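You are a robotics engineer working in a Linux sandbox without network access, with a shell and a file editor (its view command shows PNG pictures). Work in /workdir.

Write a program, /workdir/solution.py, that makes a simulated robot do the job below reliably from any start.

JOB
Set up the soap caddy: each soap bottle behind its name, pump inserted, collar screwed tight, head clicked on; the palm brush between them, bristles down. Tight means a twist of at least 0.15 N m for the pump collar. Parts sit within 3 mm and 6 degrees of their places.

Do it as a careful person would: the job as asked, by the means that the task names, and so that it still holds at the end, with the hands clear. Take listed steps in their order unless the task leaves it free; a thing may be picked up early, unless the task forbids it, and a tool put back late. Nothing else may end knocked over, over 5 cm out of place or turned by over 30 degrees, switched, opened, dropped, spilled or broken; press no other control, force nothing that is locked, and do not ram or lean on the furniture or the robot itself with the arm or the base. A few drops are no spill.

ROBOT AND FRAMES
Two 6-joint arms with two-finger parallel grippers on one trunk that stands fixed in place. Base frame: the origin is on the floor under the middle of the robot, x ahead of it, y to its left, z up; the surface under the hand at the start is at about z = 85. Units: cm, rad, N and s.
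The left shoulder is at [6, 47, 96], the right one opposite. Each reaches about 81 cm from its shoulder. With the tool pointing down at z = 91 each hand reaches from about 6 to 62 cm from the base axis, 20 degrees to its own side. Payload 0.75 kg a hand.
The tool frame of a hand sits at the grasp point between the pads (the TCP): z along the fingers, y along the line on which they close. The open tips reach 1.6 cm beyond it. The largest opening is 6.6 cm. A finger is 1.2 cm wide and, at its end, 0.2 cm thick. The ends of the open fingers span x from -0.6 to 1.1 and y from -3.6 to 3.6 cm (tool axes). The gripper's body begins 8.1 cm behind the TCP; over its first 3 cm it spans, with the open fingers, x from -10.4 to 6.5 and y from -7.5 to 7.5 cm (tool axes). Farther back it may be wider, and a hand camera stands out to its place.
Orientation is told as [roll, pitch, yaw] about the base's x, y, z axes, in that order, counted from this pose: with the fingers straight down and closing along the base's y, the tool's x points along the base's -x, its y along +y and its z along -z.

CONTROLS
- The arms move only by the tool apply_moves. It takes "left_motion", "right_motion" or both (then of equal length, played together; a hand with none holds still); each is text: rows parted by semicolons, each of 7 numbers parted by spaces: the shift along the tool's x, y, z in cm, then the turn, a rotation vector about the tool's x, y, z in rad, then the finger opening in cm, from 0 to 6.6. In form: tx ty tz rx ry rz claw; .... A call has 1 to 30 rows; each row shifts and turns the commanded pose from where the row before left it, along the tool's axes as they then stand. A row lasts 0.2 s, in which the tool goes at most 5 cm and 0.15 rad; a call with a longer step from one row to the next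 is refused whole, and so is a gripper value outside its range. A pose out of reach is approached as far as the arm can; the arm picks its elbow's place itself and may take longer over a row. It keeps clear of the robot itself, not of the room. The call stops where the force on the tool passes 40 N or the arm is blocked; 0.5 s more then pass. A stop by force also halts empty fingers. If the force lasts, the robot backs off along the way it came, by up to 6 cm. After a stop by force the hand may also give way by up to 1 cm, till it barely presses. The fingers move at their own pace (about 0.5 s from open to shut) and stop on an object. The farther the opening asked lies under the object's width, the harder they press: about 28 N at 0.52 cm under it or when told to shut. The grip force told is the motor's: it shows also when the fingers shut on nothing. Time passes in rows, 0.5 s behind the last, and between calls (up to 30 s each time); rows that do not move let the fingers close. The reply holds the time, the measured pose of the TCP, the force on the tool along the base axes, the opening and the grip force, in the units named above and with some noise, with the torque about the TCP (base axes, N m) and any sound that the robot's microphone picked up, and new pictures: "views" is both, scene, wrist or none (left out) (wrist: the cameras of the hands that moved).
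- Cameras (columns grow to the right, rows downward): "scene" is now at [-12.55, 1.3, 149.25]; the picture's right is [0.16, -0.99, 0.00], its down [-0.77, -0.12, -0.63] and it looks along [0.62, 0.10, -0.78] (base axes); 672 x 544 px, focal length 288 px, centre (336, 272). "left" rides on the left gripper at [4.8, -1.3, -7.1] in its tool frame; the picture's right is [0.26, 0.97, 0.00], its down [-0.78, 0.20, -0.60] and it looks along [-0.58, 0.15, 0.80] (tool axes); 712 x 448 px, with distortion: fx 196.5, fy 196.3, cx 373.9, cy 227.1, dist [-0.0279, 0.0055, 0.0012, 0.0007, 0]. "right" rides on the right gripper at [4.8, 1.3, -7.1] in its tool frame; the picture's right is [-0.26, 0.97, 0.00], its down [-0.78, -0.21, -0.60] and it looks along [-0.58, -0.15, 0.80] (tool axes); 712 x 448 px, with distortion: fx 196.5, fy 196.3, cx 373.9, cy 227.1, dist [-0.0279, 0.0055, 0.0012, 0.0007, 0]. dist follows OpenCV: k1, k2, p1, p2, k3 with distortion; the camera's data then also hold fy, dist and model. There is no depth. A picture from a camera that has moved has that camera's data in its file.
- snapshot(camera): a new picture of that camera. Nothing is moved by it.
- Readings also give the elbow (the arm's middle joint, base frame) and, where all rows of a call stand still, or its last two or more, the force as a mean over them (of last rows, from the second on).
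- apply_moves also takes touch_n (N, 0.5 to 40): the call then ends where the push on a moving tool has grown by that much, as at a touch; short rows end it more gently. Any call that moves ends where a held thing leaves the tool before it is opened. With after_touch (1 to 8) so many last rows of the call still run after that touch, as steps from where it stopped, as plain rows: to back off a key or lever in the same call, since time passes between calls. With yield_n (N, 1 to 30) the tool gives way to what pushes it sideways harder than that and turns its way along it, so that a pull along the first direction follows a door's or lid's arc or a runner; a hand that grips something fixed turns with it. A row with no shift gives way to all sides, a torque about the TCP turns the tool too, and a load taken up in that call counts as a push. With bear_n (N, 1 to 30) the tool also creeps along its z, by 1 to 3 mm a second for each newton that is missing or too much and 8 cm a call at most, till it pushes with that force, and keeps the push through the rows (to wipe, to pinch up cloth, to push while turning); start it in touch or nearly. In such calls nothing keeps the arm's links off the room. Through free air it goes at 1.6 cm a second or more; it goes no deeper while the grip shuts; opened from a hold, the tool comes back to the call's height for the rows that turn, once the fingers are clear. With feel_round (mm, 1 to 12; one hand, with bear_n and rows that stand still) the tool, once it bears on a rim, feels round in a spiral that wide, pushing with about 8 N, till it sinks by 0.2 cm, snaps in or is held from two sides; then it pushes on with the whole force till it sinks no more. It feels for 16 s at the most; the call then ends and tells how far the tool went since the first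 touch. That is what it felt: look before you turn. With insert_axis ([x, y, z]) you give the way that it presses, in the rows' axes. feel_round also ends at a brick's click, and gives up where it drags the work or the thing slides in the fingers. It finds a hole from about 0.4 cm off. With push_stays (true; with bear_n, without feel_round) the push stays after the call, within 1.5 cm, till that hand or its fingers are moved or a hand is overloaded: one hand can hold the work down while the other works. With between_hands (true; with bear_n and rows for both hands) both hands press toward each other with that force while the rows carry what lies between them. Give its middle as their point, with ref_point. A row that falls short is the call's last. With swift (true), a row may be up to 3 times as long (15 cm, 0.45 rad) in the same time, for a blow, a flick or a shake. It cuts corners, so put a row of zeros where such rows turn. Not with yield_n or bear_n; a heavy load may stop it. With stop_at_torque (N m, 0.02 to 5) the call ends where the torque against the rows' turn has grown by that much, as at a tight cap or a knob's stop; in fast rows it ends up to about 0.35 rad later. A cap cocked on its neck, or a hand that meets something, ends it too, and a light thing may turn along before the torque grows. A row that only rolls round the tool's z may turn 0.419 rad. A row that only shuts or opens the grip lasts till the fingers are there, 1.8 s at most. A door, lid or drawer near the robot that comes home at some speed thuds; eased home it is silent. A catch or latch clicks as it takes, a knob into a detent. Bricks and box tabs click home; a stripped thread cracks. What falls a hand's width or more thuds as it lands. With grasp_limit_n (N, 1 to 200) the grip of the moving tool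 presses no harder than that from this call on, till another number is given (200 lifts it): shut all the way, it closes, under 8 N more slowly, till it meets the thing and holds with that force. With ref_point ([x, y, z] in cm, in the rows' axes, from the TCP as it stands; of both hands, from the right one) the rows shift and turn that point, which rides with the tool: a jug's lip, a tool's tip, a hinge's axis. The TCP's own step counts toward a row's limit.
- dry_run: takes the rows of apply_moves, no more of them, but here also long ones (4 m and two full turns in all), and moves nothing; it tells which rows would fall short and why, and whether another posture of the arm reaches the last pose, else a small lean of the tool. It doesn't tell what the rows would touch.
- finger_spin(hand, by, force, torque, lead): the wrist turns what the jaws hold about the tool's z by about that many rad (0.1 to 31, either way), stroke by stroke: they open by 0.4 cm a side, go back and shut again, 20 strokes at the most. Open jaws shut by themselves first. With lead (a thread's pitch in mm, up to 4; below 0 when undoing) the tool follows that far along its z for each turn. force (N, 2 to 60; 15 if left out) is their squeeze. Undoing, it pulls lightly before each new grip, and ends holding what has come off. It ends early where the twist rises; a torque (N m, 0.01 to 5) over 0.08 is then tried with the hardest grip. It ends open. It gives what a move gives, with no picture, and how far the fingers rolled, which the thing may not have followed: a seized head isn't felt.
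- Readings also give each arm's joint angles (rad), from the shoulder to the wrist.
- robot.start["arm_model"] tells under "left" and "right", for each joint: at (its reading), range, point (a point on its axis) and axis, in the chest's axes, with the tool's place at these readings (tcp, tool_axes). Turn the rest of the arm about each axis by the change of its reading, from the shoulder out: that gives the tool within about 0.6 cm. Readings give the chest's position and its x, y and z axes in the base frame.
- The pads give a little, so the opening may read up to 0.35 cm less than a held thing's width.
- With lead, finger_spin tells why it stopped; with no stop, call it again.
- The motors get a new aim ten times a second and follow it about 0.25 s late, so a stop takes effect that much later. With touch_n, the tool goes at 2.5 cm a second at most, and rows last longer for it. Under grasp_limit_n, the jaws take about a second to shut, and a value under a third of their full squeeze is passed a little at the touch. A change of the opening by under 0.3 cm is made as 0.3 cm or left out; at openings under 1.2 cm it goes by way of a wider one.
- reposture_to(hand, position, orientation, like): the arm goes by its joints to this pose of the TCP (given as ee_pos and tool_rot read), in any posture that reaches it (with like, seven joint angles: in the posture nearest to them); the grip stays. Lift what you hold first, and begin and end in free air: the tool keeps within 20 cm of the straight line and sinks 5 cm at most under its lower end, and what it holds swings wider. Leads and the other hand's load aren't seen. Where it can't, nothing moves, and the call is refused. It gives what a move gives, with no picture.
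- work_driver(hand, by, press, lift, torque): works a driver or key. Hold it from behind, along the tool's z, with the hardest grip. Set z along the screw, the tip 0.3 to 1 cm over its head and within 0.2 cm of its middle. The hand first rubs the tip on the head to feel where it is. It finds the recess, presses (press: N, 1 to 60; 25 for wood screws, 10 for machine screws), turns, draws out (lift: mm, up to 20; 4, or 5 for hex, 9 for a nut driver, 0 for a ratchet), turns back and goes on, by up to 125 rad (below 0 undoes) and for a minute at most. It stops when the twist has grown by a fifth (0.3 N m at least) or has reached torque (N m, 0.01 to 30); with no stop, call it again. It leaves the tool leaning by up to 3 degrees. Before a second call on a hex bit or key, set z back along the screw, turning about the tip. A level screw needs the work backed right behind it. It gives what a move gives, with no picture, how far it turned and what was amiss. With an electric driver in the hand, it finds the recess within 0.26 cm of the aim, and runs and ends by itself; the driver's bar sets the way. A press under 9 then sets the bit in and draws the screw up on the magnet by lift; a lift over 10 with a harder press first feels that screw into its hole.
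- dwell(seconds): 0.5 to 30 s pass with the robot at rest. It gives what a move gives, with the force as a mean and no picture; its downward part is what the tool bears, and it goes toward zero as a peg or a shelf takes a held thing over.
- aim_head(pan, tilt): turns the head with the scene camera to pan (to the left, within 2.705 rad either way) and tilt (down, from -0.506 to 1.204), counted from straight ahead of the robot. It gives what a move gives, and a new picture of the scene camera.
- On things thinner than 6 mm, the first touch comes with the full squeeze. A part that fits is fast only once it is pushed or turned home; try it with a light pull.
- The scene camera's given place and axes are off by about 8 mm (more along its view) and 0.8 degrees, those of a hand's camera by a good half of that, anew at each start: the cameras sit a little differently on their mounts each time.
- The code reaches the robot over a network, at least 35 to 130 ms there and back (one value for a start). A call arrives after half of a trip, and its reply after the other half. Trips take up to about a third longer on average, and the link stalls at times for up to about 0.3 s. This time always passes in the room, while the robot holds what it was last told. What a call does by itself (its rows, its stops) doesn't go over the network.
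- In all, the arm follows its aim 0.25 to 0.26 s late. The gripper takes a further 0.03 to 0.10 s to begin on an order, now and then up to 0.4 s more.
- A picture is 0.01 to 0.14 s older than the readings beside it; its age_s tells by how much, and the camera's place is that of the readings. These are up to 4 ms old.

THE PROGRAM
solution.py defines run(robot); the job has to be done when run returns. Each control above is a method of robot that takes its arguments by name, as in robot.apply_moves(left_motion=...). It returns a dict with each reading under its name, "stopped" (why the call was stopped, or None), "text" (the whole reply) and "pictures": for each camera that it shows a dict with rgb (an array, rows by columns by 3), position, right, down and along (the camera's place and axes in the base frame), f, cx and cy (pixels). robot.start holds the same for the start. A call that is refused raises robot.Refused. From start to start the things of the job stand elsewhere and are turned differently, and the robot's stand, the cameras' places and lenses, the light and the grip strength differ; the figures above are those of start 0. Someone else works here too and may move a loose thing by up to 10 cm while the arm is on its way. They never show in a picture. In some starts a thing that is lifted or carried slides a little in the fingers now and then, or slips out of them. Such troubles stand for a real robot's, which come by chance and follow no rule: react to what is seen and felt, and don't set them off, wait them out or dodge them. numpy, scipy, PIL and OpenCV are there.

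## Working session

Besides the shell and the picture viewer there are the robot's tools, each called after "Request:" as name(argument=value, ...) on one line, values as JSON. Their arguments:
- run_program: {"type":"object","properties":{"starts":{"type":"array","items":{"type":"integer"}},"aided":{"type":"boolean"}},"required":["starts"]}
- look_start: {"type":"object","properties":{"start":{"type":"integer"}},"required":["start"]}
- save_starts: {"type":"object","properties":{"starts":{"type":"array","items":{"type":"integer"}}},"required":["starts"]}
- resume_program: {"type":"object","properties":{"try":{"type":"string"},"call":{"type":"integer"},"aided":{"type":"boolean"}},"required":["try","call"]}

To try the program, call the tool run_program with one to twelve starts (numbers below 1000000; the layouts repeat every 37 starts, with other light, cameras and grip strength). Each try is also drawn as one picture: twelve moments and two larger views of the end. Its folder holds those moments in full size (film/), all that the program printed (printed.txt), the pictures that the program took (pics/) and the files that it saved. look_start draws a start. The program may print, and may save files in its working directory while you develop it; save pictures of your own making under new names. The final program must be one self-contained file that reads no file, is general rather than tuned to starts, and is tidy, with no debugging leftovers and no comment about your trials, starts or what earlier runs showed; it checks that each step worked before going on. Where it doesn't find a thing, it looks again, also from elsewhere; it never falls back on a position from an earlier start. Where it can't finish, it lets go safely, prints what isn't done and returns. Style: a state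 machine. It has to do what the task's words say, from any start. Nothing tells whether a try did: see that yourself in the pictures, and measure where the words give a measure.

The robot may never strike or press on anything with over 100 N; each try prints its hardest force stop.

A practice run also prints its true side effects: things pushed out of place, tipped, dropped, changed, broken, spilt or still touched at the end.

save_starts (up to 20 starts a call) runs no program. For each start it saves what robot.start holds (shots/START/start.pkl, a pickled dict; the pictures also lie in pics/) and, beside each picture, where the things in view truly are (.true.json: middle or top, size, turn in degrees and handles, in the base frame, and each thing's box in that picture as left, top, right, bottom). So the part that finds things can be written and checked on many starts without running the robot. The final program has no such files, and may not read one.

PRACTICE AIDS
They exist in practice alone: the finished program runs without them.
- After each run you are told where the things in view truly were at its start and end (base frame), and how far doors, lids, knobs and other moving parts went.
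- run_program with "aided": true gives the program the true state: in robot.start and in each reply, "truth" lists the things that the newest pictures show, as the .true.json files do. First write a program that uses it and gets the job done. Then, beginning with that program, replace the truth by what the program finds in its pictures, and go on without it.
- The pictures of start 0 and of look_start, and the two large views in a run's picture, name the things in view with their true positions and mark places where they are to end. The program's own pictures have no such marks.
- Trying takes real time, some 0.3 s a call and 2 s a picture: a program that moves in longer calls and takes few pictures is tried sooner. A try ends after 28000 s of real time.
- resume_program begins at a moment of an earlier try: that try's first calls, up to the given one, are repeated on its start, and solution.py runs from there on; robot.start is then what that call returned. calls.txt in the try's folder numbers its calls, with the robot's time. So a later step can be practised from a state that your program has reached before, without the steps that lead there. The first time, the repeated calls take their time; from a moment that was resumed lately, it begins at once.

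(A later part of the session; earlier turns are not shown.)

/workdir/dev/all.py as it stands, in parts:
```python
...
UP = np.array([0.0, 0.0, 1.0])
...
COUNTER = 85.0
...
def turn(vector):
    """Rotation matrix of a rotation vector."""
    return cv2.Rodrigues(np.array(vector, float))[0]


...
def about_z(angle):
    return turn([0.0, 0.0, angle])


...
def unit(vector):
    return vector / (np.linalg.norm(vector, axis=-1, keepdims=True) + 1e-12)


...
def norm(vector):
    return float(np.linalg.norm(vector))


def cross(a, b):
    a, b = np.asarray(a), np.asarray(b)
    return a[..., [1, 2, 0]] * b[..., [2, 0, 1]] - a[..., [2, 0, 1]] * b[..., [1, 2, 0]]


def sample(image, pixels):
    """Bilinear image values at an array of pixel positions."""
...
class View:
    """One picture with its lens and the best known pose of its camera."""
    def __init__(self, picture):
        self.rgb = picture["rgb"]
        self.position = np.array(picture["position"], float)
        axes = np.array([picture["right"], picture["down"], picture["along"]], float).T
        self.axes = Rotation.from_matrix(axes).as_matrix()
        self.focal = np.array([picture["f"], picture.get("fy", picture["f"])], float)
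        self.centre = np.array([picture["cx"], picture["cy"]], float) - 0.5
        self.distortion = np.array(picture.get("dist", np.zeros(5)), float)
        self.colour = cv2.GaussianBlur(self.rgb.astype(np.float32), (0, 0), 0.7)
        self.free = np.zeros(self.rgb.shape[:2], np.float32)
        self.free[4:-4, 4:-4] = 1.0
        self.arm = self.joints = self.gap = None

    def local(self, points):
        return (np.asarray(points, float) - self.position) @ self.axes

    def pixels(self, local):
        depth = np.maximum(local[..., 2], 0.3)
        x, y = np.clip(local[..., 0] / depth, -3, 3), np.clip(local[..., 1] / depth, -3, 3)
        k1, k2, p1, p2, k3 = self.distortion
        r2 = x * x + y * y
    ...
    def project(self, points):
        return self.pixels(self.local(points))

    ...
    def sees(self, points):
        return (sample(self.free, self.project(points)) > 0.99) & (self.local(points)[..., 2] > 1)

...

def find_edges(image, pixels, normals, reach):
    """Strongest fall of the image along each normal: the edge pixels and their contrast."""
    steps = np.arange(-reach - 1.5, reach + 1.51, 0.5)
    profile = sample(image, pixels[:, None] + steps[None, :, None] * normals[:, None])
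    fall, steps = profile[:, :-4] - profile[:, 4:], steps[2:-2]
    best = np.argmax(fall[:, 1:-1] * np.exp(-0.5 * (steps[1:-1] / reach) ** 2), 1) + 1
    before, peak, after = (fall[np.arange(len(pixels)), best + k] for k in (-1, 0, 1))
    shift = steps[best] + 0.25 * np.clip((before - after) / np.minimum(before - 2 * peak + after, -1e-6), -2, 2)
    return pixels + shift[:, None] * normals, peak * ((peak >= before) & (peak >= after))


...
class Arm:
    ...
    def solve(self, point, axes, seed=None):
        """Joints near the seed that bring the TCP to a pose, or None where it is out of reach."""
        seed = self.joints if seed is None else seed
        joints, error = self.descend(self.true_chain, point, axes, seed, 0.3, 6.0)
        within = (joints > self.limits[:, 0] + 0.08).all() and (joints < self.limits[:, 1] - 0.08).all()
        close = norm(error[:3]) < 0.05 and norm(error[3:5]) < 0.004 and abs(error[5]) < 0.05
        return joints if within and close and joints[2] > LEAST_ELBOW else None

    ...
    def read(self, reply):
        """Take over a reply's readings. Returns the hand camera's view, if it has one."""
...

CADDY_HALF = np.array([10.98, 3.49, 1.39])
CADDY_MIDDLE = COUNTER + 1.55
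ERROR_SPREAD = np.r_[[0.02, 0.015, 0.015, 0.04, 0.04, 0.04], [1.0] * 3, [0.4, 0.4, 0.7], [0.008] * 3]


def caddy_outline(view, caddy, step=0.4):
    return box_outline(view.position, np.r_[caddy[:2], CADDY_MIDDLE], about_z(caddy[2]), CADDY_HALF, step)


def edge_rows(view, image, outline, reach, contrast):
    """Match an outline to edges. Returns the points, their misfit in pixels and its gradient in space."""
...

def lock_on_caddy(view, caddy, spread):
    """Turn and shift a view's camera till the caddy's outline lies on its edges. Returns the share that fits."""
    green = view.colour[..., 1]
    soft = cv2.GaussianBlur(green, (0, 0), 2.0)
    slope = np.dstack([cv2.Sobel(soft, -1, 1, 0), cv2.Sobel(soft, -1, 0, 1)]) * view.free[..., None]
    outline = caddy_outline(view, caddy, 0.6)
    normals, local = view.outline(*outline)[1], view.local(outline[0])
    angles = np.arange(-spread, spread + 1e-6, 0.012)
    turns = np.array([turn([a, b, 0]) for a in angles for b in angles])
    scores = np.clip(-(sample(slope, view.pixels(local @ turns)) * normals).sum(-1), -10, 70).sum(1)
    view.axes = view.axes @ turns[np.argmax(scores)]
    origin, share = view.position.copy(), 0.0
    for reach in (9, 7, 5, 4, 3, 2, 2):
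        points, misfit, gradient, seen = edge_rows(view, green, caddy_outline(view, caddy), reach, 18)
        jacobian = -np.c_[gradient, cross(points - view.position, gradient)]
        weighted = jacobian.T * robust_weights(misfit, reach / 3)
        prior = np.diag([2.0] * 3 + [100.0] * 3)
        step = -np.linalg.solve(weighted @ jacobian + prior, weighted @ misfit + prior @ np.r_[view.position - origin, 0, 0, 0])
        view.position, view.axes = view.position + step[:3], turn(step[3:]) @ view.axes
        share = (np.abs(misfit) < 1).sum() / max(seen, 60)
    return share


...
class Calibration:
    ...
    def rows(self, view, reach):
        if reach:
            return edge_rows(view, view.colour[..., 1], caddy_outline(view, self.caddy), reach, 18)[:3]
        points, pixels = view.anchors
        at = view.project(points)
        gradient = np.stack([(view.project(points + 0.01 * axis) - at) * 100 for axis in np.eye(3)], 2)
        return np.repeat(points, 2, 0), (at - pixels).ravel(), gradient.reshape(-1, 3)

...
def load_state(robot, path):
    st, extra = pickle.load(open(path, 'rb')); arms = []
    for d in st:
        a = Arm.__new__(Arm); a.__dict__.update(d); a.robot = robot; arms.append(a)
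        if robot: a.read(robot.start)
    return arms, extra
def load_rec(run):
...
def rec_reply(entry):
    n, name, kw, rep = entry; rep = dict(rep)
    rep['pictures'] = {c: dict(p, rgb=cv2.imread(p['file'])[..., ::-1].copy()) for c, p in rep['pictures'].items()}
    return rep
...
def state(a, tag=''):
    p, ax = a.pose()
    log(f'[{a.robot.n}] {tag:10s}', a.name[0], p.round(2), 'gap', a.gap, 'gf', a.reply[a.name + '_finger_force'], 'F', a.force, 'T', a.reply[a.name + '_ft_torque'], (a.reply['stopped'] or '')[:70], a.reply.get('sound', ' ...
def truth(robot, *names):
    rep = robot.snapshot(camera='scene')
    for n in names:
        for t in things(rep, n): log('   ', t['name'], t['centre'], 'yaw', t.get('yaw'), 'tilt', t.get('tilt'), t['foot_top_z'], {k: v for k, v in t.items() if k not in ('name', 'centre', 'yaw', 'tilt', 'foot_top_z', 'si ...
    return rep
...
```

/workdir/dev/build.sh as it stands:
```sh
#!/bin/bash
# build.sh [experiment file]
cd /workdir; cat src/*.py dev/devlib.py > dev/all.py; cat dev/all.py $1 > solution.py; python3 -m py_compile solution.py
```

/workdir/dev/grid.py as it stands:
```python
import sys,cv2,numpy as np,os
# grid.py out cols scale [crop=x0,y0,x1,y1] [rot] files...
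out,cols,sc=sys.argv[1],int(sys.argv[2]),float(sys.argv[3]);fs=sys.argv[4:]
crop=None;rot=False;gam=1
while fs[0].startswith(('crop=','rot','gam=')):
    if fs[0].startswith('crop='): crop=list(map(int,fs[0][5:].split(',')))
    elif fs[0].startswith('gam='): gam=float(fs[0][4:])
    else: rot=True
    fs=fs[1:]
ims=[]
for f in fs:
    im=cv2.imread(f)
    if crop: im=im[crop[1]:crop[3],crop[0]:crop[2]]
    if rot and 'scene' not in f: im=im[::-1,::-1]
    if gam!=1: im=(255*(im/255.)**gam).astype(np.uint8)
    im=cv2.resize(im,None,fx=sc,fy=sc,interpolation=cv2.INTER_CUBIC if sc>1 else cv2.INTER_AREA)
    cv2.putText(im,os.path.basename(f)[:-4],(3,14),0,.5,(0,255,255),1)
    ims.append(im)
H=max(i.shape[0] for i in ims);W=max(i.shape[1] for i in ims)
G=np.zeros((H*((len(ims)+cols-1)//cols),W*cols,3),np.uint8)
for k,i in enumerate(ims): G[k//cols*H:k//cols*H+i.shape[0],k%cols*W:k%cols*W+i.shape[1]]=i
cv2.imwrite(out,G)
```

Request:
resume_program(try="017_start1", call=311, aided=true)

```text
start 1: the program ran to its end; ended at 471 s after 40 calls; force stops 0; side effects: sc head0 is still touched; picture: runs/018_start1/film.png
truly, at the start (base frame, cm): soap caddy middle [43.2, 7.5, 86.5], turned -87.0 degrees; dish soap bottle middle [32.6, 29.3, 90.8], turned -65.0 degrees; pump insert middle [43.7, -14.6, 91.9], turned -74.0 degrees; hand soap bottle middle [42.7, 28.0, 90.8], turned 165.0 degrees; pump insert middle [45.2, -20.0, 91.9], turned -74.0 degrees; palm brush middle [31.7, -11.2, 88.7], turned -87.0 degrees; pump collar middle [34.9, 12.5, 85.9], turned 97.0 degrees; pump head middle [31.8, 7.5, 86.1], turned -93.0 degrees; pump collar middle [32.7, 17.9, 85.9], turned -94.0 degrees; pump head middle [31.8, 1.6, 86.1], turned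 -60.0 degrees; pump stand middle [44.4, -17.3, 89.7], turned -74.0 degrees; scrubbing brush middle [60.7, 28.1, 89.2], turned -20.0 degrees
truly, at the end (base frame, cm): soap caddy middle [43.1, 7.5, 86.5], turned -86.0 degrees; dish soap bottle middle [42.6, 14.9, 91.6], turned 112.0 degrees; pump insert middle [42.7, 14.9, 94.9], turned 160.0 degrees; hand soap bottle middle [43.7, 0.1, 91.6], turned 175.0 degrees; pump insert middle [45.1, -20.1, 91.9], turned -73.0 degrees; palm brush middle [31.7, -11.2, 88.7], turned -87.0 degrees; pump collar middle [34.9, 12.5, 85.9], turned 97.0 degrees; pump head middle [41.5, 15.1, 100.8], turned -102.0 degrees; pump collar middle [42.6, 14.9, 97.1], turned -174.0 degrees; pump head middle [31.8, 1.6, 86.1], turned -60.0 degrees; scrubbing brush middle [60.7, 28.1, 89.2], turned -20.0 degrees; dish cloth middle [66.2, 1.8, 85.3], its own corners [[52.5, 14.0, 85.5], [53.8, -10.9, 85.3], [78.8, -10.0, 85.5], [77.7, 15.0, 85.4]], 100% lying open; sink stopper middle [59.0, 40.0, 86.9], turned -90.0 degrees; pump stand middle [44.4, -17.4, 89.7], turned -73.0 degrees; rice cooker heat dial middle [73.3, -16.0, 90.2], turned to 210.0 degrees (shut 210.0, open 0.0)
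truly, parts that move: rice cooker heat dial turns from 210 (shut) to 0 (open) degrees: 210 at the start, 210 to 210 on the way, 210 at the end
```

```bash
cd /workdir && tail -1 runs/018_start1/calls.txt; cut -c1-200 runs/018_start1/log.txt | grep -v '^\[\]'; python3 dev/grid.py dev/g.png 3 1.5 crop=180,0,580,300 rot gam=.7 $(ls runs/018_start1/pics/*_left.png | tail -3)
```

```text
351 470.8 s apply_moves
       | collar [42.5, 14.9, 97.1] y-175 t0 [96.2, 98.0] | dish soap [42.5, 14.9, 91.6] y111 t0 [85.8, 97.4] | insert [42.6, 15.0, 94.9] y159 t0 [88.9, 101.0]
[15] at         l [33.14  7.44 86.99] gap 3.97 gf 0.0 F [ 2.1 -2.4 -0.8] T [-0.01, -0.01, -0.02]  
[16] shut       l [33.09  7.45 86.99] gap 2.3 gf 33.0 F [ 1.64 -2.34 -0.27] T [0.07, -0.01, -0.01]  
[17] lifted     l [ 32.74   7.37 105.94] gap 2.3 gf 33.7 F [ 0.7  0.2 -2.3] T [-0.04, -0.04, 0.01]  
       | head [31.5, 7.4, 105.1] y-94 t1 [104.0, 106.2]
[23] over       l [ 42.5   15.01 103.54] gap 2.3 gf 33.1 F [ 0.4  0.4 -2.2] T [-0.05, -0.02, 0.05]  
       | head [41.2, 15.3, 102.7] y-102 t1 [101.5, 103.8] | insert [42.6, 15.0, 94.9] y159 t0 [88.9, 101.0]
[26] down       l [ 42.72  14.98 102.72] gap 2.3 gf 32.8 F [ 1.01 -0.83  3.04] T [0.03, 0.03, -0.05]  
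       | head [41.5, 15.3, 101.8] y-102 t0 [100.7, 102.9] | insert [42.6, 15.0, 94.9] y159 t0 [88.9, 101.0]
[28] down       l [ 42.65  15.13 102.62] gap 2.3 gf 33.5 F [ 2.46 -2.36  4.47] T [0.03, 0.0, -0.04]  
       | head [41.4, 15.4, 101.7] y-102 t1 [100.5, 102.8] | insert [42.6, 15.1, 95.0] y160 t0 [88.9, 101.0]
[30] down       l [ 42.61  15.05 102.29] gap 2.3 gf 32.9 F [0.48 0.2  7.48] T [-0.06, -0.11, 0.03]  
       | head [41.4, 15.3, 101.4] y-102 t1 [100.2, 102.5] | insert [42.6, 15.0, 94.9] y160 t0 [88.9, 101.0]
[32] down       l [ 42.74  15.02 102.16] gap 2.3 gf 32.7 F [-0.21  1.41 13.45] T [0.08, 0.07, 0.0]  
       | head [41.5, 15.3, 101.2] y-102 t1 [100.1, 102.4] | insert [42.7, 15.0, 94.9] y160 t0 [88.9, 101.0]
[34] down       l [ 42.73  14.91 101.75] gap 2.3 gf 32.7 F [-0.42  1.6  15.48] T [0.14, 0.03, 0.03]  
       | head [41.5, 15.2, 100.8] y-102 t1 [99.7, 102.0] | insert [42.6, 15.0, 94.9] y160 t0 [88.9, 101.0]
[36] down       l [ 42.81  14.79 101.73] gap 2.3 gf 33.6 F [ 0.33  1.93 21.79] T [0.1, 0.02, -0.07]  
       | head [41.5, 15.1, 100.8] y-102 t1 [99.7, 102.0] | insert [42.7, 14.9, 95.0] y160 t1 [88.9, 101.0]
[38] down       l [ 42.77  14.88 101.68] gap 2.3 gf 32.5 F [ 0.93  1.07 27.06] T [0.18, 0.12, -0.05]  
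       | head [41.5, 15.1, 100.8] y-102 t1 [99.6, 101.9] | insert [42.7, 14.9, 94.9] y160 t0 [88.9, 101.0]
```

View /workdir/dev/g.png

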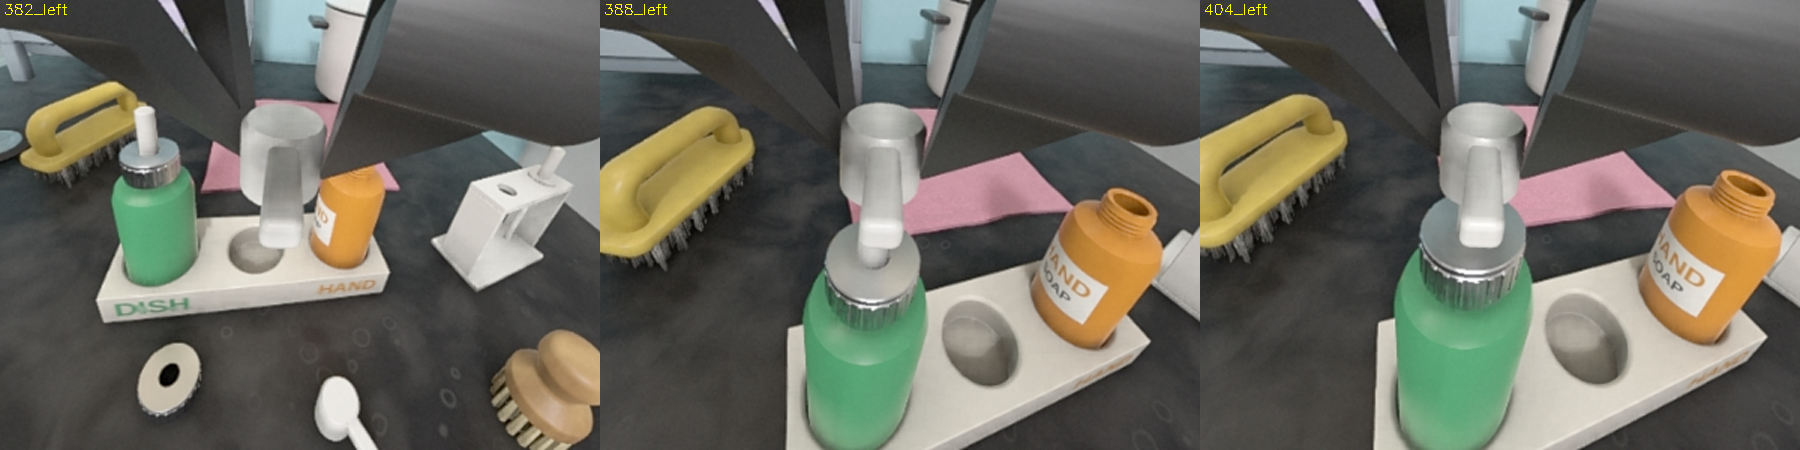

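```bash
cd /workdir/dev && python3 - <<'E'
from all import *
import glob
for run in ('018','017','016','015','013','012'):
  r=load_rec(f'../runs/{run}_start1')
  for e in r:
    for l in e[3]['text'].split('\n'):
        if not l.startswith(('left','right','clock','chest','head pan','stopped','picture','scene','truth')) and l.strip(): print(run,e[0],l[:200])
E
```

```text
018 9 taken
018 19 taken
018 25 taken
018 27 taken
018 29 taken
018 31 taken
018 33 taken
018 34 heard: snap
018 35 taken
018 37 taken
018 39 taken
017 10 taken
017 15 taken
017 19 taken
017 21 taken
017 23 taken
017 25 taken
017 27 taken
017 29 taken
017 31 taken
017 33 taken
017 35 taken
017 37 taken
017 39 taken
017 41 taken
017 43 taken
017 45 taken
017 47 taken
017 49 taken
016 0 taken
016 6 taken
016 8 taken
016 10 taken
016 12 taken
016 14 taken
016 16 taken
016 18 taken
016 20 taken
016 22 taken
016 25 taken
016 27 taken
016 29 taken
015 0 taken
015 6 taken
015 8 taken
015 10 taken
015 12 taken
015 14 taken
015 20 taken
015 22 taken
015 24 taken
015 26 taken
015 28 taken
015 30 taken
015 32 taken
015 34 taken
015 36 taken
015 38 taken
015 40 taken
013 0 taken
013 3 taken
013 11 taken
013 16 taken
013 25 taken
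013 27 taken
013 29 taken
013 31 taken
013 33 taken
013 35 taken
013 37 taken
013 39 taken
013 41 taken
012 5 taken
012 12 taken
012 18 taken
012 21 taken
012 24 taken
012 32 taken
012 38 taken
012 41 taken
012 44 taken
012 47 taken
012 54 taken
012 58 taken
012 61 taken
012 64 taken
```

```bash
cd /workdir && python3 - <<'E'
import cv2,numpy as np
ims=[]
for s in (2,5,9,14,18,21,26,30):
    im=cv2.imread(f'shots/{s}/pics/000_scene.png')[120:400,150:560]
    im=cv2.resize(im,None,fx=1.2,fy=1.2,interpolation=cv2.INTER_CUBIC); cv2.putText(im,str(s),(3,16),0,.6,(0,255,255),2); ims.append(im)
cv2.imwrite('dev/g.png',np.vstack([np.hstack(ims[:4]),np.hstack(ims[4:])]))
import glob
im=cv2.imread(sorted(glob.glob('runs/011_start1/pics/*_scene.png'))[-1]); cv2.imwrite('dev/g2.png',cv2.resize(im,None,fx=1.6,fy=1.6,interpolation=cv2.INTER_CUBIC))
E
```

```text
(no output)
```

View /workdir/dev/g.png

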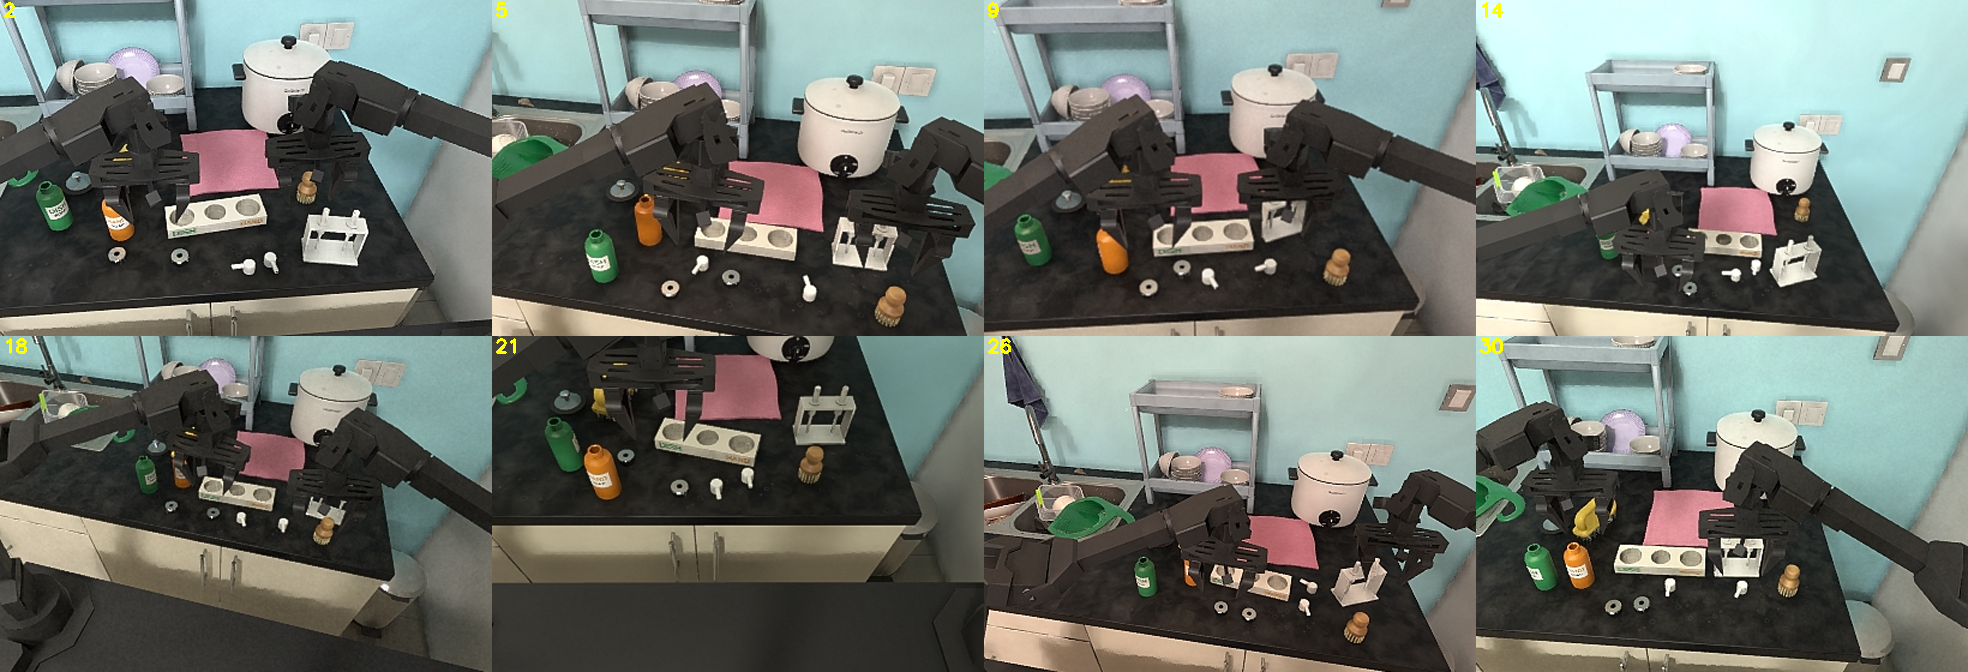

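View /workdir/dev/g2.png

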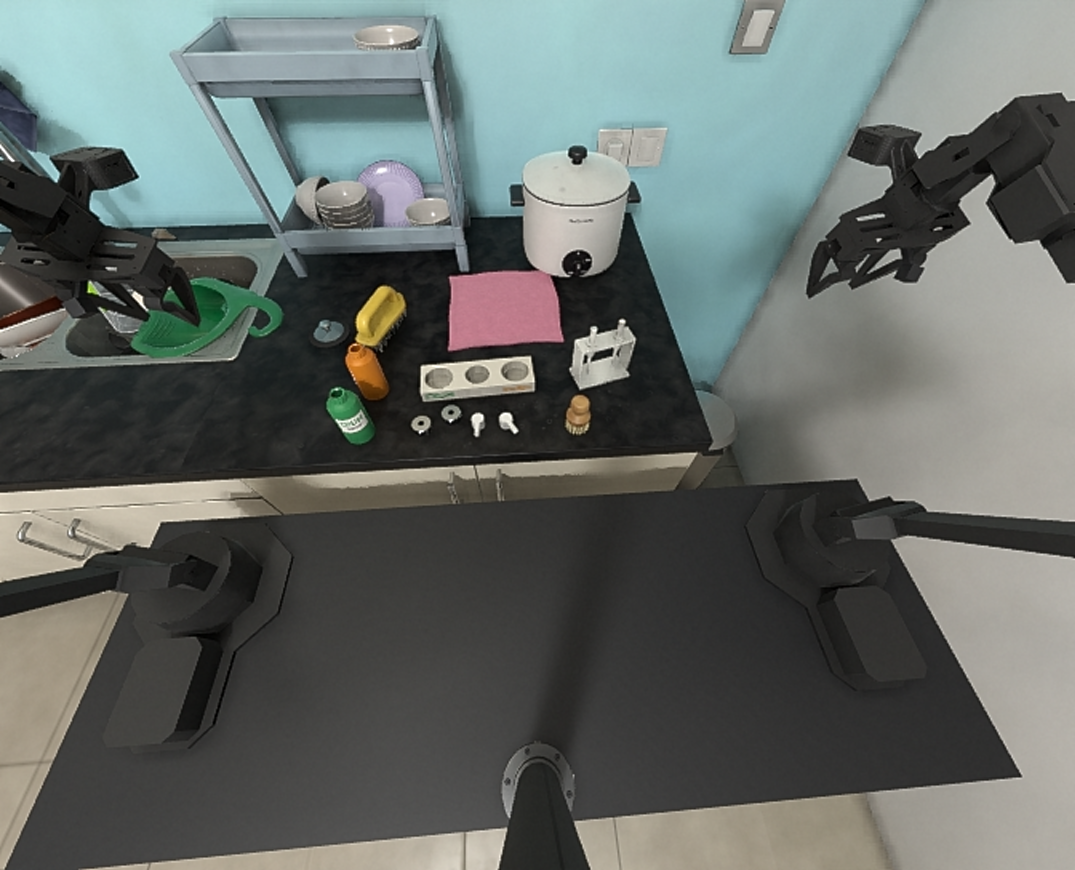

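```bash
cd /workdir/dev && cat > t15.py <<'E'
from all import *
import json,collections
S=collections.defaultdict(list)
for s in range(37):
    st=pickle.load(open(f'../shots/{s}/start.pkl','rb')); v=View(st['pictures']['scene'])
    for t in json.load(open(f'../shots/{s}/pics/000_scene.true.json'))['things']:
        if 'box' not in t: continue
        l,tp,r,b=[int(round(x)) for x in t['box']]; px=v.rgb[max(tp,0):b+1,max(l,0):r+1].reshape(-1,3).astype(float)
        if len(px)<10: continue
        n=t['name']; key=px.min(1) if any(k in n for k in('caddy','head','stand','collar')) else px.max(1)-px.min(1)
        sel=px[key>=np.percentile(key,75)]; c=np.median(sel,0)
        if c.max()>75: S[n].append(c)
    S['counter'].append(np.median(sample(v.colour,v.project([[x,y,85] for x in (30,33) for y in range(30,60,3)])),0))
for n,c in S.items():
    c=np.array(c); f=lambda a:'%.2f/%.2f/%.2f'%tuple(np.percentile(a,[3,50,97]))
    print('%-22s n%2d max %s G/R %s B/R %s'%(n[:22],len(c),np.percentile(c.max(1),[3,50,97]).round(),f(c[:,1]/c[:,0]),f(c[:,2]/c[:,0])))
(L,R),caddy=load_state(None,'../runs/009_start1/state.pkl')
ims=[]
r=load_rec('../runs/009_start1')+load_rec('../runs/011_start1')
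for e in r[1:]:
    if 'right' in e[3]['pictures']:
        v=R.read(rec_reply(e)); c=np.array([44.4,-17.3,90.5]); d=norm(c-v.position)
        if v.sees(np.array([c,c+[0,0,7],c-[0,0,5]])).all() and d<30:
            z=unit(c-v.position); x=unit(cross(z,UP)); y=cross(z,x); U,V=np.meshgrid(np.linspace(-10,10,400),np.linspace(-10,10,400))
            px=v.project(c+U[...,None]*x+V[...,None]*y).astype(np.float32); ims.append(cv2.remap(v.rgb,px[...,0],px[...,1],cv2.INTER_CUBIC)[...,::-1])
print(len(ims)); cv2.imwrite('g.png',np.hstack(ims[:4]))
E
python3 t15.py
```

```text
soap caddy             n37 max [200. 232. 255.] G/R 0.92/0.96/1.00 B/R 0.80/0.88/0.95
dish soap bottle       n37 max [ 80. 126. 161.] G/R 1.98/2.25/2.46 B/R 1.16/1.35/1.56
pump insert            n60 max [147. 197. 244.] G/R 0.92/0.98/1.04 B/R 0.83/0.92/1.02
hand soap bottle       n36 max [112. 191. 244.] G/R 0.56/0.60/0.67 B/R 0.14/0.20/0.33
palm brush             n37 max [123. 168. 225.] G/R 0.72/0.76/0.81 B/R 0.44/0.49/0.59
pump collar            n74 max [123. 162. 240.] G/R 0.91/0.99/1.09 B/R 0.81/0.91/1.08
pump head              n74 max [211. 243. 255.] G/R 0.95/1.00/1.02 B/R 0.88/0.96/1.01
pump stand             n34 max [164. 210. 255.] G/R 0.94/0.98/1.03 B/R 0.85/0.93/1.01
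scrubbing brush        n22 max [ 93. 154. 200.] G/R 0.70/0.82/0.88 B/R 0.29/0.41/0.53
dish cloth             n14 max [172. 202. 230.] G/R 0.58/0.65/0.67 B/R 0.62/0.71/0.78
counter                n37 max [ 36.  47. 187.] G/R 0.89/0.98/1.04 B/R 0.77/0.93/1.09
sink stopper           n 9 max [106. 123. 136.] G/R 0.72/1.13/1.24 B/R 0.43/1.10/1.28
rice cooker lid        n 1 max [205. 205. 205.] G/R 1.12/1.12/1.12 B/R 1.16/1.16/1.16
2
```

View /workdir/dev/g.png

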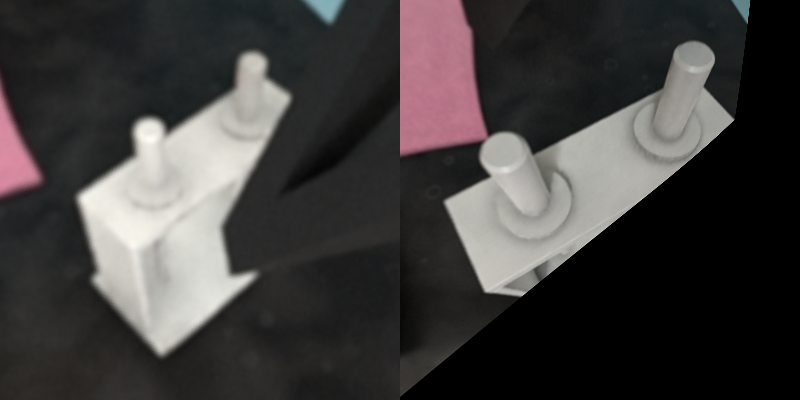

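```bash
cd /workdir && python3 - <<'E'
s=open('src/a_geometry.py').read()
i=s.index('def find_edges')
s=s[:i].rstrip()+'\n'
s=s.replace('''        self.arm = self.joints = self.gap = None
''','''        self.arm = self.joints = self.gap = None
        self.tints = {}

    def tint(self, weights):
        """The picture's colours mixed into one channel."""
        if weights not in self.tints:
            self.tints[weights] = self.colour @ np.float32(weights)
        return self.tints[weights]
''')
open('src/a_geometry.py','w').write(s)
E
git mv 2>/dev/null; mv src/c_calib.py src/d_calib.py; cat > src/c_things.py <<'E'


# ---------------------------------------------------------------- things

class Shape:
    """A body of revolution (heights and radii) with boxes on it (middle and half size), in its own axes."""

    def __init__(self, tint, profile=(), boxes=(), rings=(), two_way=False):
        self.tint, self.rings, self.two_way = tint, rings, two_way
        self.boxes = np.array(boxes, float).reshape(-1, 2, 3)
        self.profile = np.array([(profile[0][0], 0), *profile, (profile[-1][0], 0)] if profile else []).reshape(-1, 2)
        around = np.linspace(0, 2 * np.pi, 12, endpoint=False)
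        skin = [circle(z, r, around) for a, b in zip(self.profile, self.profile[1:])
                for z, r in np.linspace(a, b, int(norm(b - a) / 1.5) + 1, endpoint=False) if r > 0]
        self.skin = np.vstack(skin + [box_points(middle, half, 1.5) for middle, half in self.boxes])
        self.height = self.skin[:, 2].max()
        self.radius = np.linalg.norm(self.skin[:, :2], axis=1).max()

    def distance(self, points):
        """Signed distance of points from the surface."""
        nearest = np.full(len(points), np.inf)
        if len(self.profile):
            flat = np.c_[points[:, 2], np.hypot(points[:, 0], points[:, 1])]
            offsets, edges = flat[:, None] - self.profile[:-1], np.diff(self.profile, axis=0)
            share = np.clip((offsets * edges).sum(-1) / (edges ** 2).sum(-1), 0, 1)
            nearest = np.sqrt(((offsets - share[..., None] * edges) ** 2).sum(-1).min(1))
            nearest[flat[:, 1] < np.interp(flat[:, 0], *self.profile.T, left=-1, right=-1)] *= -1
        for middle, half in self.boxes:
            beyond = np.abs(points - middle) - half
            nearest = np.minimum(nearest, np.linalg.norm(np.maximum(beyond, 0), axis=1) + np.minimum(beyond.max(1), 0))
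        return nearest

    def outline(self, eye, step):
        """Points, tangents and outward directions of the edges that show from the eye."""
        if self.rings:
            return join([arc(z, r, np.arange(0, 2 * np.pi, step / r), (0, way)) for z, r, way in self.rings])
        parts = [box_outline(eye, middle, half, step) for middle, half in self.boxes]
        points, tangents, outward = join(parts + list(revolved_outline(self.profile, eye, step)))
        beside, sight = points + 0.12 * outward, unit(eye - points)
        line = beside[:, None] + np.linspace(-1, 1, 41)[:, None] ** 3 * 11 * sight[:, None]
        bare = self.distance(line.reshape(-1, 3)).reshape(line.shape[:2]).min(1) > 0
        return points[bare], tangents[bare], outward[bare]


def join(outlines):
    return tuple(np.vstack(column) for column in zip(*outlines))


def circle(z, radius, angles):
    return np.c_[radius * np.cos(angles), radius * np.sin(angles), np.full(len(angles), z)]


def arc(z, radius, angles, normal):
    return circle(z, radius, angles), circle(0, 1, angles + np.pi / 2), circle(*normal, angles)


def box_points(middle, half, step):
    """Points on the faces of a box."""
    grid = np.stack(np.meshgrid(*[np.linspace(-1, 1, int(2 * size / step) + 2) for size in half]), -1).reshape(-1, 3)
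    return middle + grid[np.abs(grid).max(1) > 0.999] * half


def box_outline(eye, middle, half, step):
    eye, parts = eye - middle, []
    for a in range(3):
        b, c = (a + 1) % 3, (a + 2) % 3
        along = np.arange(-half[a] + step * 0.7, half[a] - step / 2, step)
        for sign_b, sign_c in ((-1, -1), (-1, 1), (1, -1), (1, 1)):
            if (sign_b * eye[b] > half[b]) != (sign_c * eye[c] > half[c]):
                out = np.zeros((len(along), 3))
                out[:, b], out[:, c] = sign_b, sign_c
                parts.append((middle + out * half + along[:, None] * np.eye(3)[a],
                              np.tile(np.eye(3)[a], (len(along), 1)), unit(out)))
    return join(parts)


def revolved_outline(profile, eye, step):
    edges = np.diff(profile, axis=0)
    normals = unit(np.c_[-edges[:, 1], edges[:, 0]])
    away, toward = norm(eye[:2]), np.arctan2(eye[1], eye[0])
    for k, ((z, r), edge, (lift, flare)) in enumerate(zip(profile, edges, normals)):
        cosine = (r - lift * (eye[2] - z) / flare) / away if flare > 1e-3 else 2.0
        if abs(cosine) < 1:
            shares = np.arange(step / 2, norm(edge), step)[:, None] / norm(edge)
            for angle in toward + np.array([[-1], [1]]) * np.arccos(cosine):
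                along = circle(*edge, angle)
                yield (circle(z, r, angle) + shares * along, np.repeat(unit(along), len(shares), 0),
                       np.repeat(circle(lift, flare, angle), len(shares), 0))
        if k:
            angles = np.arange(0, 2 * np.pi, step / r)
            sight = eye - circle(z, r, angles)
            below, above = ((circle(*normal, angles) * sight).sum(1) > 0 for normal in normals[k - 1:k + 1])
            yield arc(z, r, angles[below != above], unit(normals[k - 1] + normals[k]))


GREY, GREENISH, REDDISH = (0.25, 0.5, 0.25), (-1.5, 1.5, 0.0), (1.0, 0.0, -1.0)
BOTTLE_PROFILE = [(0.0, 2.5), (0.15, 2.6), (8.3, 2.6), (9.2, 2.4), (10.1, 1.3), (11.6, 1.3)]
SHAPES = {
    "caddy": Shape(GREY, boxes=[[(0, 0, 1.55), (10.98, 3.49, 1.39)]]),
    "stand": Shape(GREY, boxes=[[(0, 0, 0.25), (5.5, 3.0, 0.25)], [(0, 0, 9.05), (5.0, 1.8, 0.35)],
                                [(4.7, 0, 4.6), (0.3, 1.8, 4.2)], [(-4.7, 0, 4.6), (0.3, 1.8, 4.2)]]),
    "dish bottle": Shape(GREENISH, BOTTLE_PROFILE),
    "hand bottle": Shape(REDDISH, BOTTLE_PROFILE),
    "insert": Shape(GREY, [(0.0, 0.33), (4.7, 0.33), (5.7, 0.75), (8.5, 0.75), (8.5, 1.25), (8.8, 1.25),
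                           (8.8, 0.53), (12.0, 0.53), (12.1, 0.45)], two_way=True),
    "collar": Shape(GREY, [(0.0, 1.7), (1.7, 1.7), (1.8, 1.6)], rings=[(1.8, 1.6, 1), (1.8, 0.6, -1)]),
    "head": Shape(GREY, [(0.0, 1.15), (2.05, 1.15), (2.2, 1.03)], [[(2.3, 0, 1.7), (1.3, 0.4, 0.35)]], two_way=True),
    "brush": Shape(REDDISH, [(0.0, 2.15), (3.0, 2.2), (4.1, 1.2), (4.6, 1.2), (5.9, 1.65), (6.8, 1.6), (7.4, 1.0)]),
}


class Thing:
    """A thing's kind and pose: the middle of its foot, and its axes."""

    def __init__(self, kind, foot, axes=np.eye(3)):
        self.kind, self.shape = kind, SHAPES[kind]
        self.foot, self.axes = np.array(foot, float), axes

    def at(self, local):
        return self.foot + np.asarray(local, float) @ self.axes.T

    def on_axis(self, height):
        return self.at([0, 0, height])

    def yaw(self):
        return float(np.arctan2(self.axes[1, 0], self.axes[0, 0]))

    def tilt(self):
        return float(np.arccos(np.clip(self.axes[2, 2], -1, 1)))

    def distance(self, points, within=3.0):
        """Signed distance of points from the thing, capped at a limit."""
        local = (points.reshape(-1, 3) - self.foot) @ self.axes
        near = ((np.hypot(local[:, 0], local[:, 1]) < self.shape.radius + within)
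                & (np.abs(local[:, 2] - self.shape.height / 2) < self.shape.height / 2 + within))
        distances = np.full(len(local), within)
        if near.any():
            distances[near] = np.minimum(self.shape.distance(local[near]), within)
        return distances.reshape(points.shape[:-1])

    def outline(self, view, others=(), step=None):
        """The edges that show in a view, less those that other things hide."""
        eye = (view.position - self.foot) @ self.axes
        step = step or max(0.1, min(0.4, self.shape.radius / 8))
        points, tangents, outward = (part @ self.axes.T for part in self.shape.outline(eye, step))
        points = points + self.foot
        sight = view.position - points
        depths = np.minimum(0.2 + np.linspace(0, 5, 36) ** 2, np.linalg.norm(sight, axis=1)[:, None])
        line = (points + 0.1 * outward)[:, None] + depths[..., None] * unit(sight)[:, None]
        bare = np.ones(len(points), bool)
        for other in others:
            if other is not self:
                bare &= other.distance(line, 0.2).min(1) > 0.1
        return points[bare], tangents[bare], outward[bare]


# ---------------------------------------------------------------- fitting things to pictures

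def find_edges(image, pixels, normals, reach, two_way):
    """Strongest fall (or change) of the image along each normal: the edge pixels and their contrast."""
    steps = np.arange(-reach - 1.5, reach + 1.51, 0.5)
    profile = sample(image, pixels[:, None] + steps[None, :, None] * normals[:, None])
    fall, steps = profile[:, :-4] - profile[:, 4:], steps[2:-2]
    if two_way:
        fall = np.sqrt(np.mean(fall ** 2, -1))
    best = np.argmax(fall[:, 1:-1] * np.exp(-0.5 * (steps[1:-1] / reach) ** 2), 1) + 1
    before, peak, after = (fall[np.arange(len(pixels)), best + k] for k in (-1, 0, 1))
    shift = steps[best] + 0.25 * np.clip((before - after) / np.minimum(before - 2 * peak + after, -1e-6), -2, 2)
    return pixels + shift[:, None] * normals, peak * ((peak >= before) & (peak >= after))


def edge_rows(view, shape, outline, reach, contrast=10):
    """Match an outline to edges: the points, their misfit in pixels, its gradient in space, how many are in view."""
    seen = view.sees(outline[0])
    if not seen.any():
        return np.zeros((0, 3)), np.zeros(0), np.zeros((0, 3)), 0
    points = outline[0][seen]
    pixels, normals = view.outline(*(part[seen] for part in outline))
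    image = view.colour if shape.two_way else view.tint(shape.tint)
    edges, strength = find_edges(image, pixels, normals, reach, shape.two_way)
    good = (strength > contrast) & (sample(view.free, edges) > 0.99)
    gradient = np.stack([((view.project(points + 0.01 * axis) - pixels) * normals).sum(1) * 100 for axis in np.eye(3)], 1)
    return points[good], ((pixels - edges) * normals).sum(1)[good], gradient[good], len(points)


def robust_weights(misfit, scale):
    return 1.0 / (1.0 + (misfit / scale) ** 2)


def edge_slope(view, shape, blur):
    """The gradient of a shape's tint, with the hidden parts of the picture blanked."""
    soft = cv2.GaussianBlur(view.tint(shape.tint), (0, 0), blur)
    return np.dstack([cv2.Sobel(soft, -1, 1, 0), cv2.Sobel(soft, -1, 0, 1)]) * view.free[..., None] * blur / 2


def slide_onto(thing, view, others, radius, turns=(0.0,)):
    """Shift a thing level, and turn it about the vertical, to where its outline best meets the picture's edges."""
    pixel = norm(thing.on_axis(thing.shape.height / 2) - view.position) / view.focal[0]
    step = max(2.5 * pixel, radius / 16)
    shifts = np.array([(x, y, 0) for x in np.arange(-radius, radius + step / 2, step)
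                       for y in np.arange(-radius, radius + step / 2, step) if np.hypot(x, y) <= radius])
    slope, best = edge_slope(view, thing.shape, max(1.5, 0.5 * step / pixel)), (-np.inf, thing.foot, thing.axes)
    for angle in turns:
        trial = Thing(thing.kind, thing.foot, about_z(angle) @ thing.axes)
        outline = trial.outline(view, [other for other in others if other is not thing])
        if len(outline[0]):
            falls = -(sample(slope, view.project(outline[0] + shifts[:, None])) * view.outline(*outline)[1]).sum(-1)
            scores = np.clip(falls, -15, 60).mean(1) * (1 - 0.1 * (shifts ** 2).sum(1) / radius ** 2)
            if scores.max() > best[0]:
                best = scores.max(), thing.foot + shifts[np.argmax(scores)], trial.axes
    thing.foot, thing.axes = best[1:]


def fit(thing, views, others, spread, frame=np.eye(3), pivot=0.0, reaches=(6, 4, 3, 2, 2)):
    """Settle a thing's pose on the edges in the views. Returns the share of its outline that lies on edges.

    spread: how far it may shift along, and turn about, the frame's axes; it turns about the height pivot."""
    spread = np.r_[spread, 0.3] + 1e-5
    change, share = np.zeros(7), 0.0
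    for reach in reaches:
        normal, pull, seen, met = np.diag(spread ** -2.0), change / spread ** 2, 0, 0
        middle = thing.on_axis(pivot)
        for view in views:
            points, misfit, gradient, count = edge_rows(view, thing.shape, thing.outline(view, others), reach)
            misfit = misfit + change[6]
            jacobian = np.c_[gradient @ frame, cross(points - middle, gradient) @ frame, np.ones(len(points))]
            weighted = jacobian.T * robust_weights(misfit, reach / 3) * 0.5
            normal, pull = normal + weighted @ jacobian, pull + weighted @ misfit
            seen, met = seen + count, met + (np.abs(misfit) < 1.2).sum()
        step = -np.linalg.solve(normal, pull)
        rotation = turn(frame @ step[3:6])
        thing.foot, thing.axes = middle + frame @ step[:3] + rotation @ (thing.foot - middle), rotation @ thing.axes
        change, share = change + step, met / max(seen, 25)
    return share
E
python3 - <<'E'
s=open('/workdir/src/d_calib.py').read()
s=s.replace('''CADDY_HALF = np.array([10.98, 3.49, 1.39])
CADDY_MIDDLE = COUNTER + 1.55
''','''CADDY_MIDDLE = COUNTER + 1.55
''')
i=s.index('def caddy_outline'); j=s.index('def lock_on_caddy')
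s=s[:i]+'''def caddy_outline(view, caddy, step=0.4):
    return Thing("caddy", np.r_[caddy[:2], COUNTER], about_z(caddy[2])).outline(view, step=step)


'''+s[j:]
s=s.replace('''    green = view.colour[..., 1]
    soft = cv2.GaussianBlur(green, (0, 0), 2.0)
    slope = np.dstack([cv2.Sobel(soft, -1, 1, 0), cv2.Sobel(soft, -1, 0, 1)]) * view.free[..., None]
''','''    slope = edge_slope(view, SHAPES["caddy"], 2.0)
''').replace('edge_rows(view, green,','edge_rows(view, SHAPES["caddy"],').replace('edge_rows(view, view.colour[..., 1],','edge_rows(view, SHAPES["caddy"],')
open('/workdir/src/d_calib.py','w').write(s)
E
cat >> dev/devlib.py <<'E'
KINDS = {'soap caddy': 'caddy', 'pump stand': 'stand', 'dish soap bottle': 'dish bottle', 'hand soap bottle': 'hand bottle', 'pump insert': 'insert', 'pump collar': 'collar', 'pump head': 'head', 'palm brush': 'brush'}
def true_things(ts):
    out = []
    for t in ts:
        if t['name'] in KINDS:
            k = KINDS[t['name']]; yaw = np.radians(t['yaw'] - (90 if k == 'head' else 0)); ax = about_z(yaw)
            out.append(Thing(k, np.r_[t['centre'][:2], t['foot_top_z'][0]] - (1.2 * ax[:, 0] if k == 'head' else 0), ax))
    return out
def closeup(v, thing, others=(), size=300, span=None, gam=.7, centre=None):
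    """upright virtual view of a thing with its outline"""
    c = thing.on_axis(thing.shape.height / 2) if centre is None else centre; span = span or max(thing.shape.height / 2, thing.shape.radius) * 1.25
    z = unit(c - v.position); x = unit(cross(z, UP)); y = cross(z, x); U, V = np.meshgrid(np.linspace(-span, span, size), np.linspace(-span, span, size))
    px = v.project(c + U[..., None] * x + V[..., None] * y).astype(np.float32)
    im = (255 * (cv2.remap(v.rgb, px[..., 0], px[..., 1], cv2.INTER_CUBIC) / 255.) ** gam).astype(np.uint8)[..., ::-1].copy()
    p = thing.outline(v, others)[0]; p = p[v.sees(p)]; d = p - v.position; d = d * (norm(c - v.position) / (d @ z))[:, None]
    for a, b in zip(d @ x, d @ y): cv2.circle(im, (int(((a + span) / 2 / span * (size - 1)) * 16), int(((b + span) / 2 / span * (size - 1)) * 16)), 12, (0, 0, 255), -1, cv2.LINE_AA, 4)
    return im
def sheet(ims, cols, name='/workdir/dev/g.png'):
    ims = list(ims) + [0 * ims[0]] * (-len(ims) % cols)
    cv2.imwrite(name, np.vstack([np.hstack(ims[k:k + cols]) for k in range(0, len(ims), cols)]))
E
dev/build.sh; cd dev; cat > t16.py <<'E'
from all import *
(L,R),caddy=load_state(None,'../runs/009_start1/state.pkl')
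r11=load_rec('../runs/011_start1'); r=load_rec('../runs/009_start1')+r11
W=true_things([e for e in r11 if e[1]=='snapshot'][0][3]['truth'])
views=[a.read(rec_reply(e)) for e in r[1:] for a in (L,R) if a.name in e[3]['pictures']]
ims=[]
for t in W:
    if t.kind=='caddy': continue
    vs=[v for v in views if norm(v.position-t.foot)<32 and v.sees(t.outline(v,W)[0]).sum()>max(20,.6*len(t.outline(v,W)[0]))]
    vs.sort(key=lambda v:norm(v.position-t.on_axis(t.shape.height/2))); f0=t.foot.copy(); t0=time.time()
    sh=fit(t,vs[:8],W,[.5,.5,.02,0,0,.1 if t.shape.boxes.size else 0]); print(t.kind,len(vs),'share %.2f'%sh,t.foot-f0,'%.2fs'%(time.time()-t0))
    if sum(o.kind==t.kind for o in W[:W.index(t)])==0: ims+=[closeup(v,t,W,380) for v in vs[:2]]
sheet(ims,5)
E
python3 t16.py
```

```text
dish bottle 2 share 0.44 [0.111 0.139 0.   ] 0.04s
insert 3 share 0.36 [-0.151 -0.017 -0.003] 0.13s
hand bottle 2 share 0.57 [ 0.157  0.059 -0.006] 0.04s
insert 3 share 0.47 [-0.005 -0.103  0.013] 0.13s
brush 3 share 0.41 [-0.145  0.118 -0.   ] 0.07s
collar 21 share 0.41 [ 0.011  0.094 -0.026] 0.05s
head 18 share 0.49 [-0.003  0.135 -0.018] 0.08s
collar 18 share 0.47 [ 0.1    0.111 -0.022] 0.04s
head 15 share 0.45 [-0.053  0.071 -0.026] 0.08s
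stand 1 share 0.32 [ 0.083 -0.04   0.005] 0.03s
```

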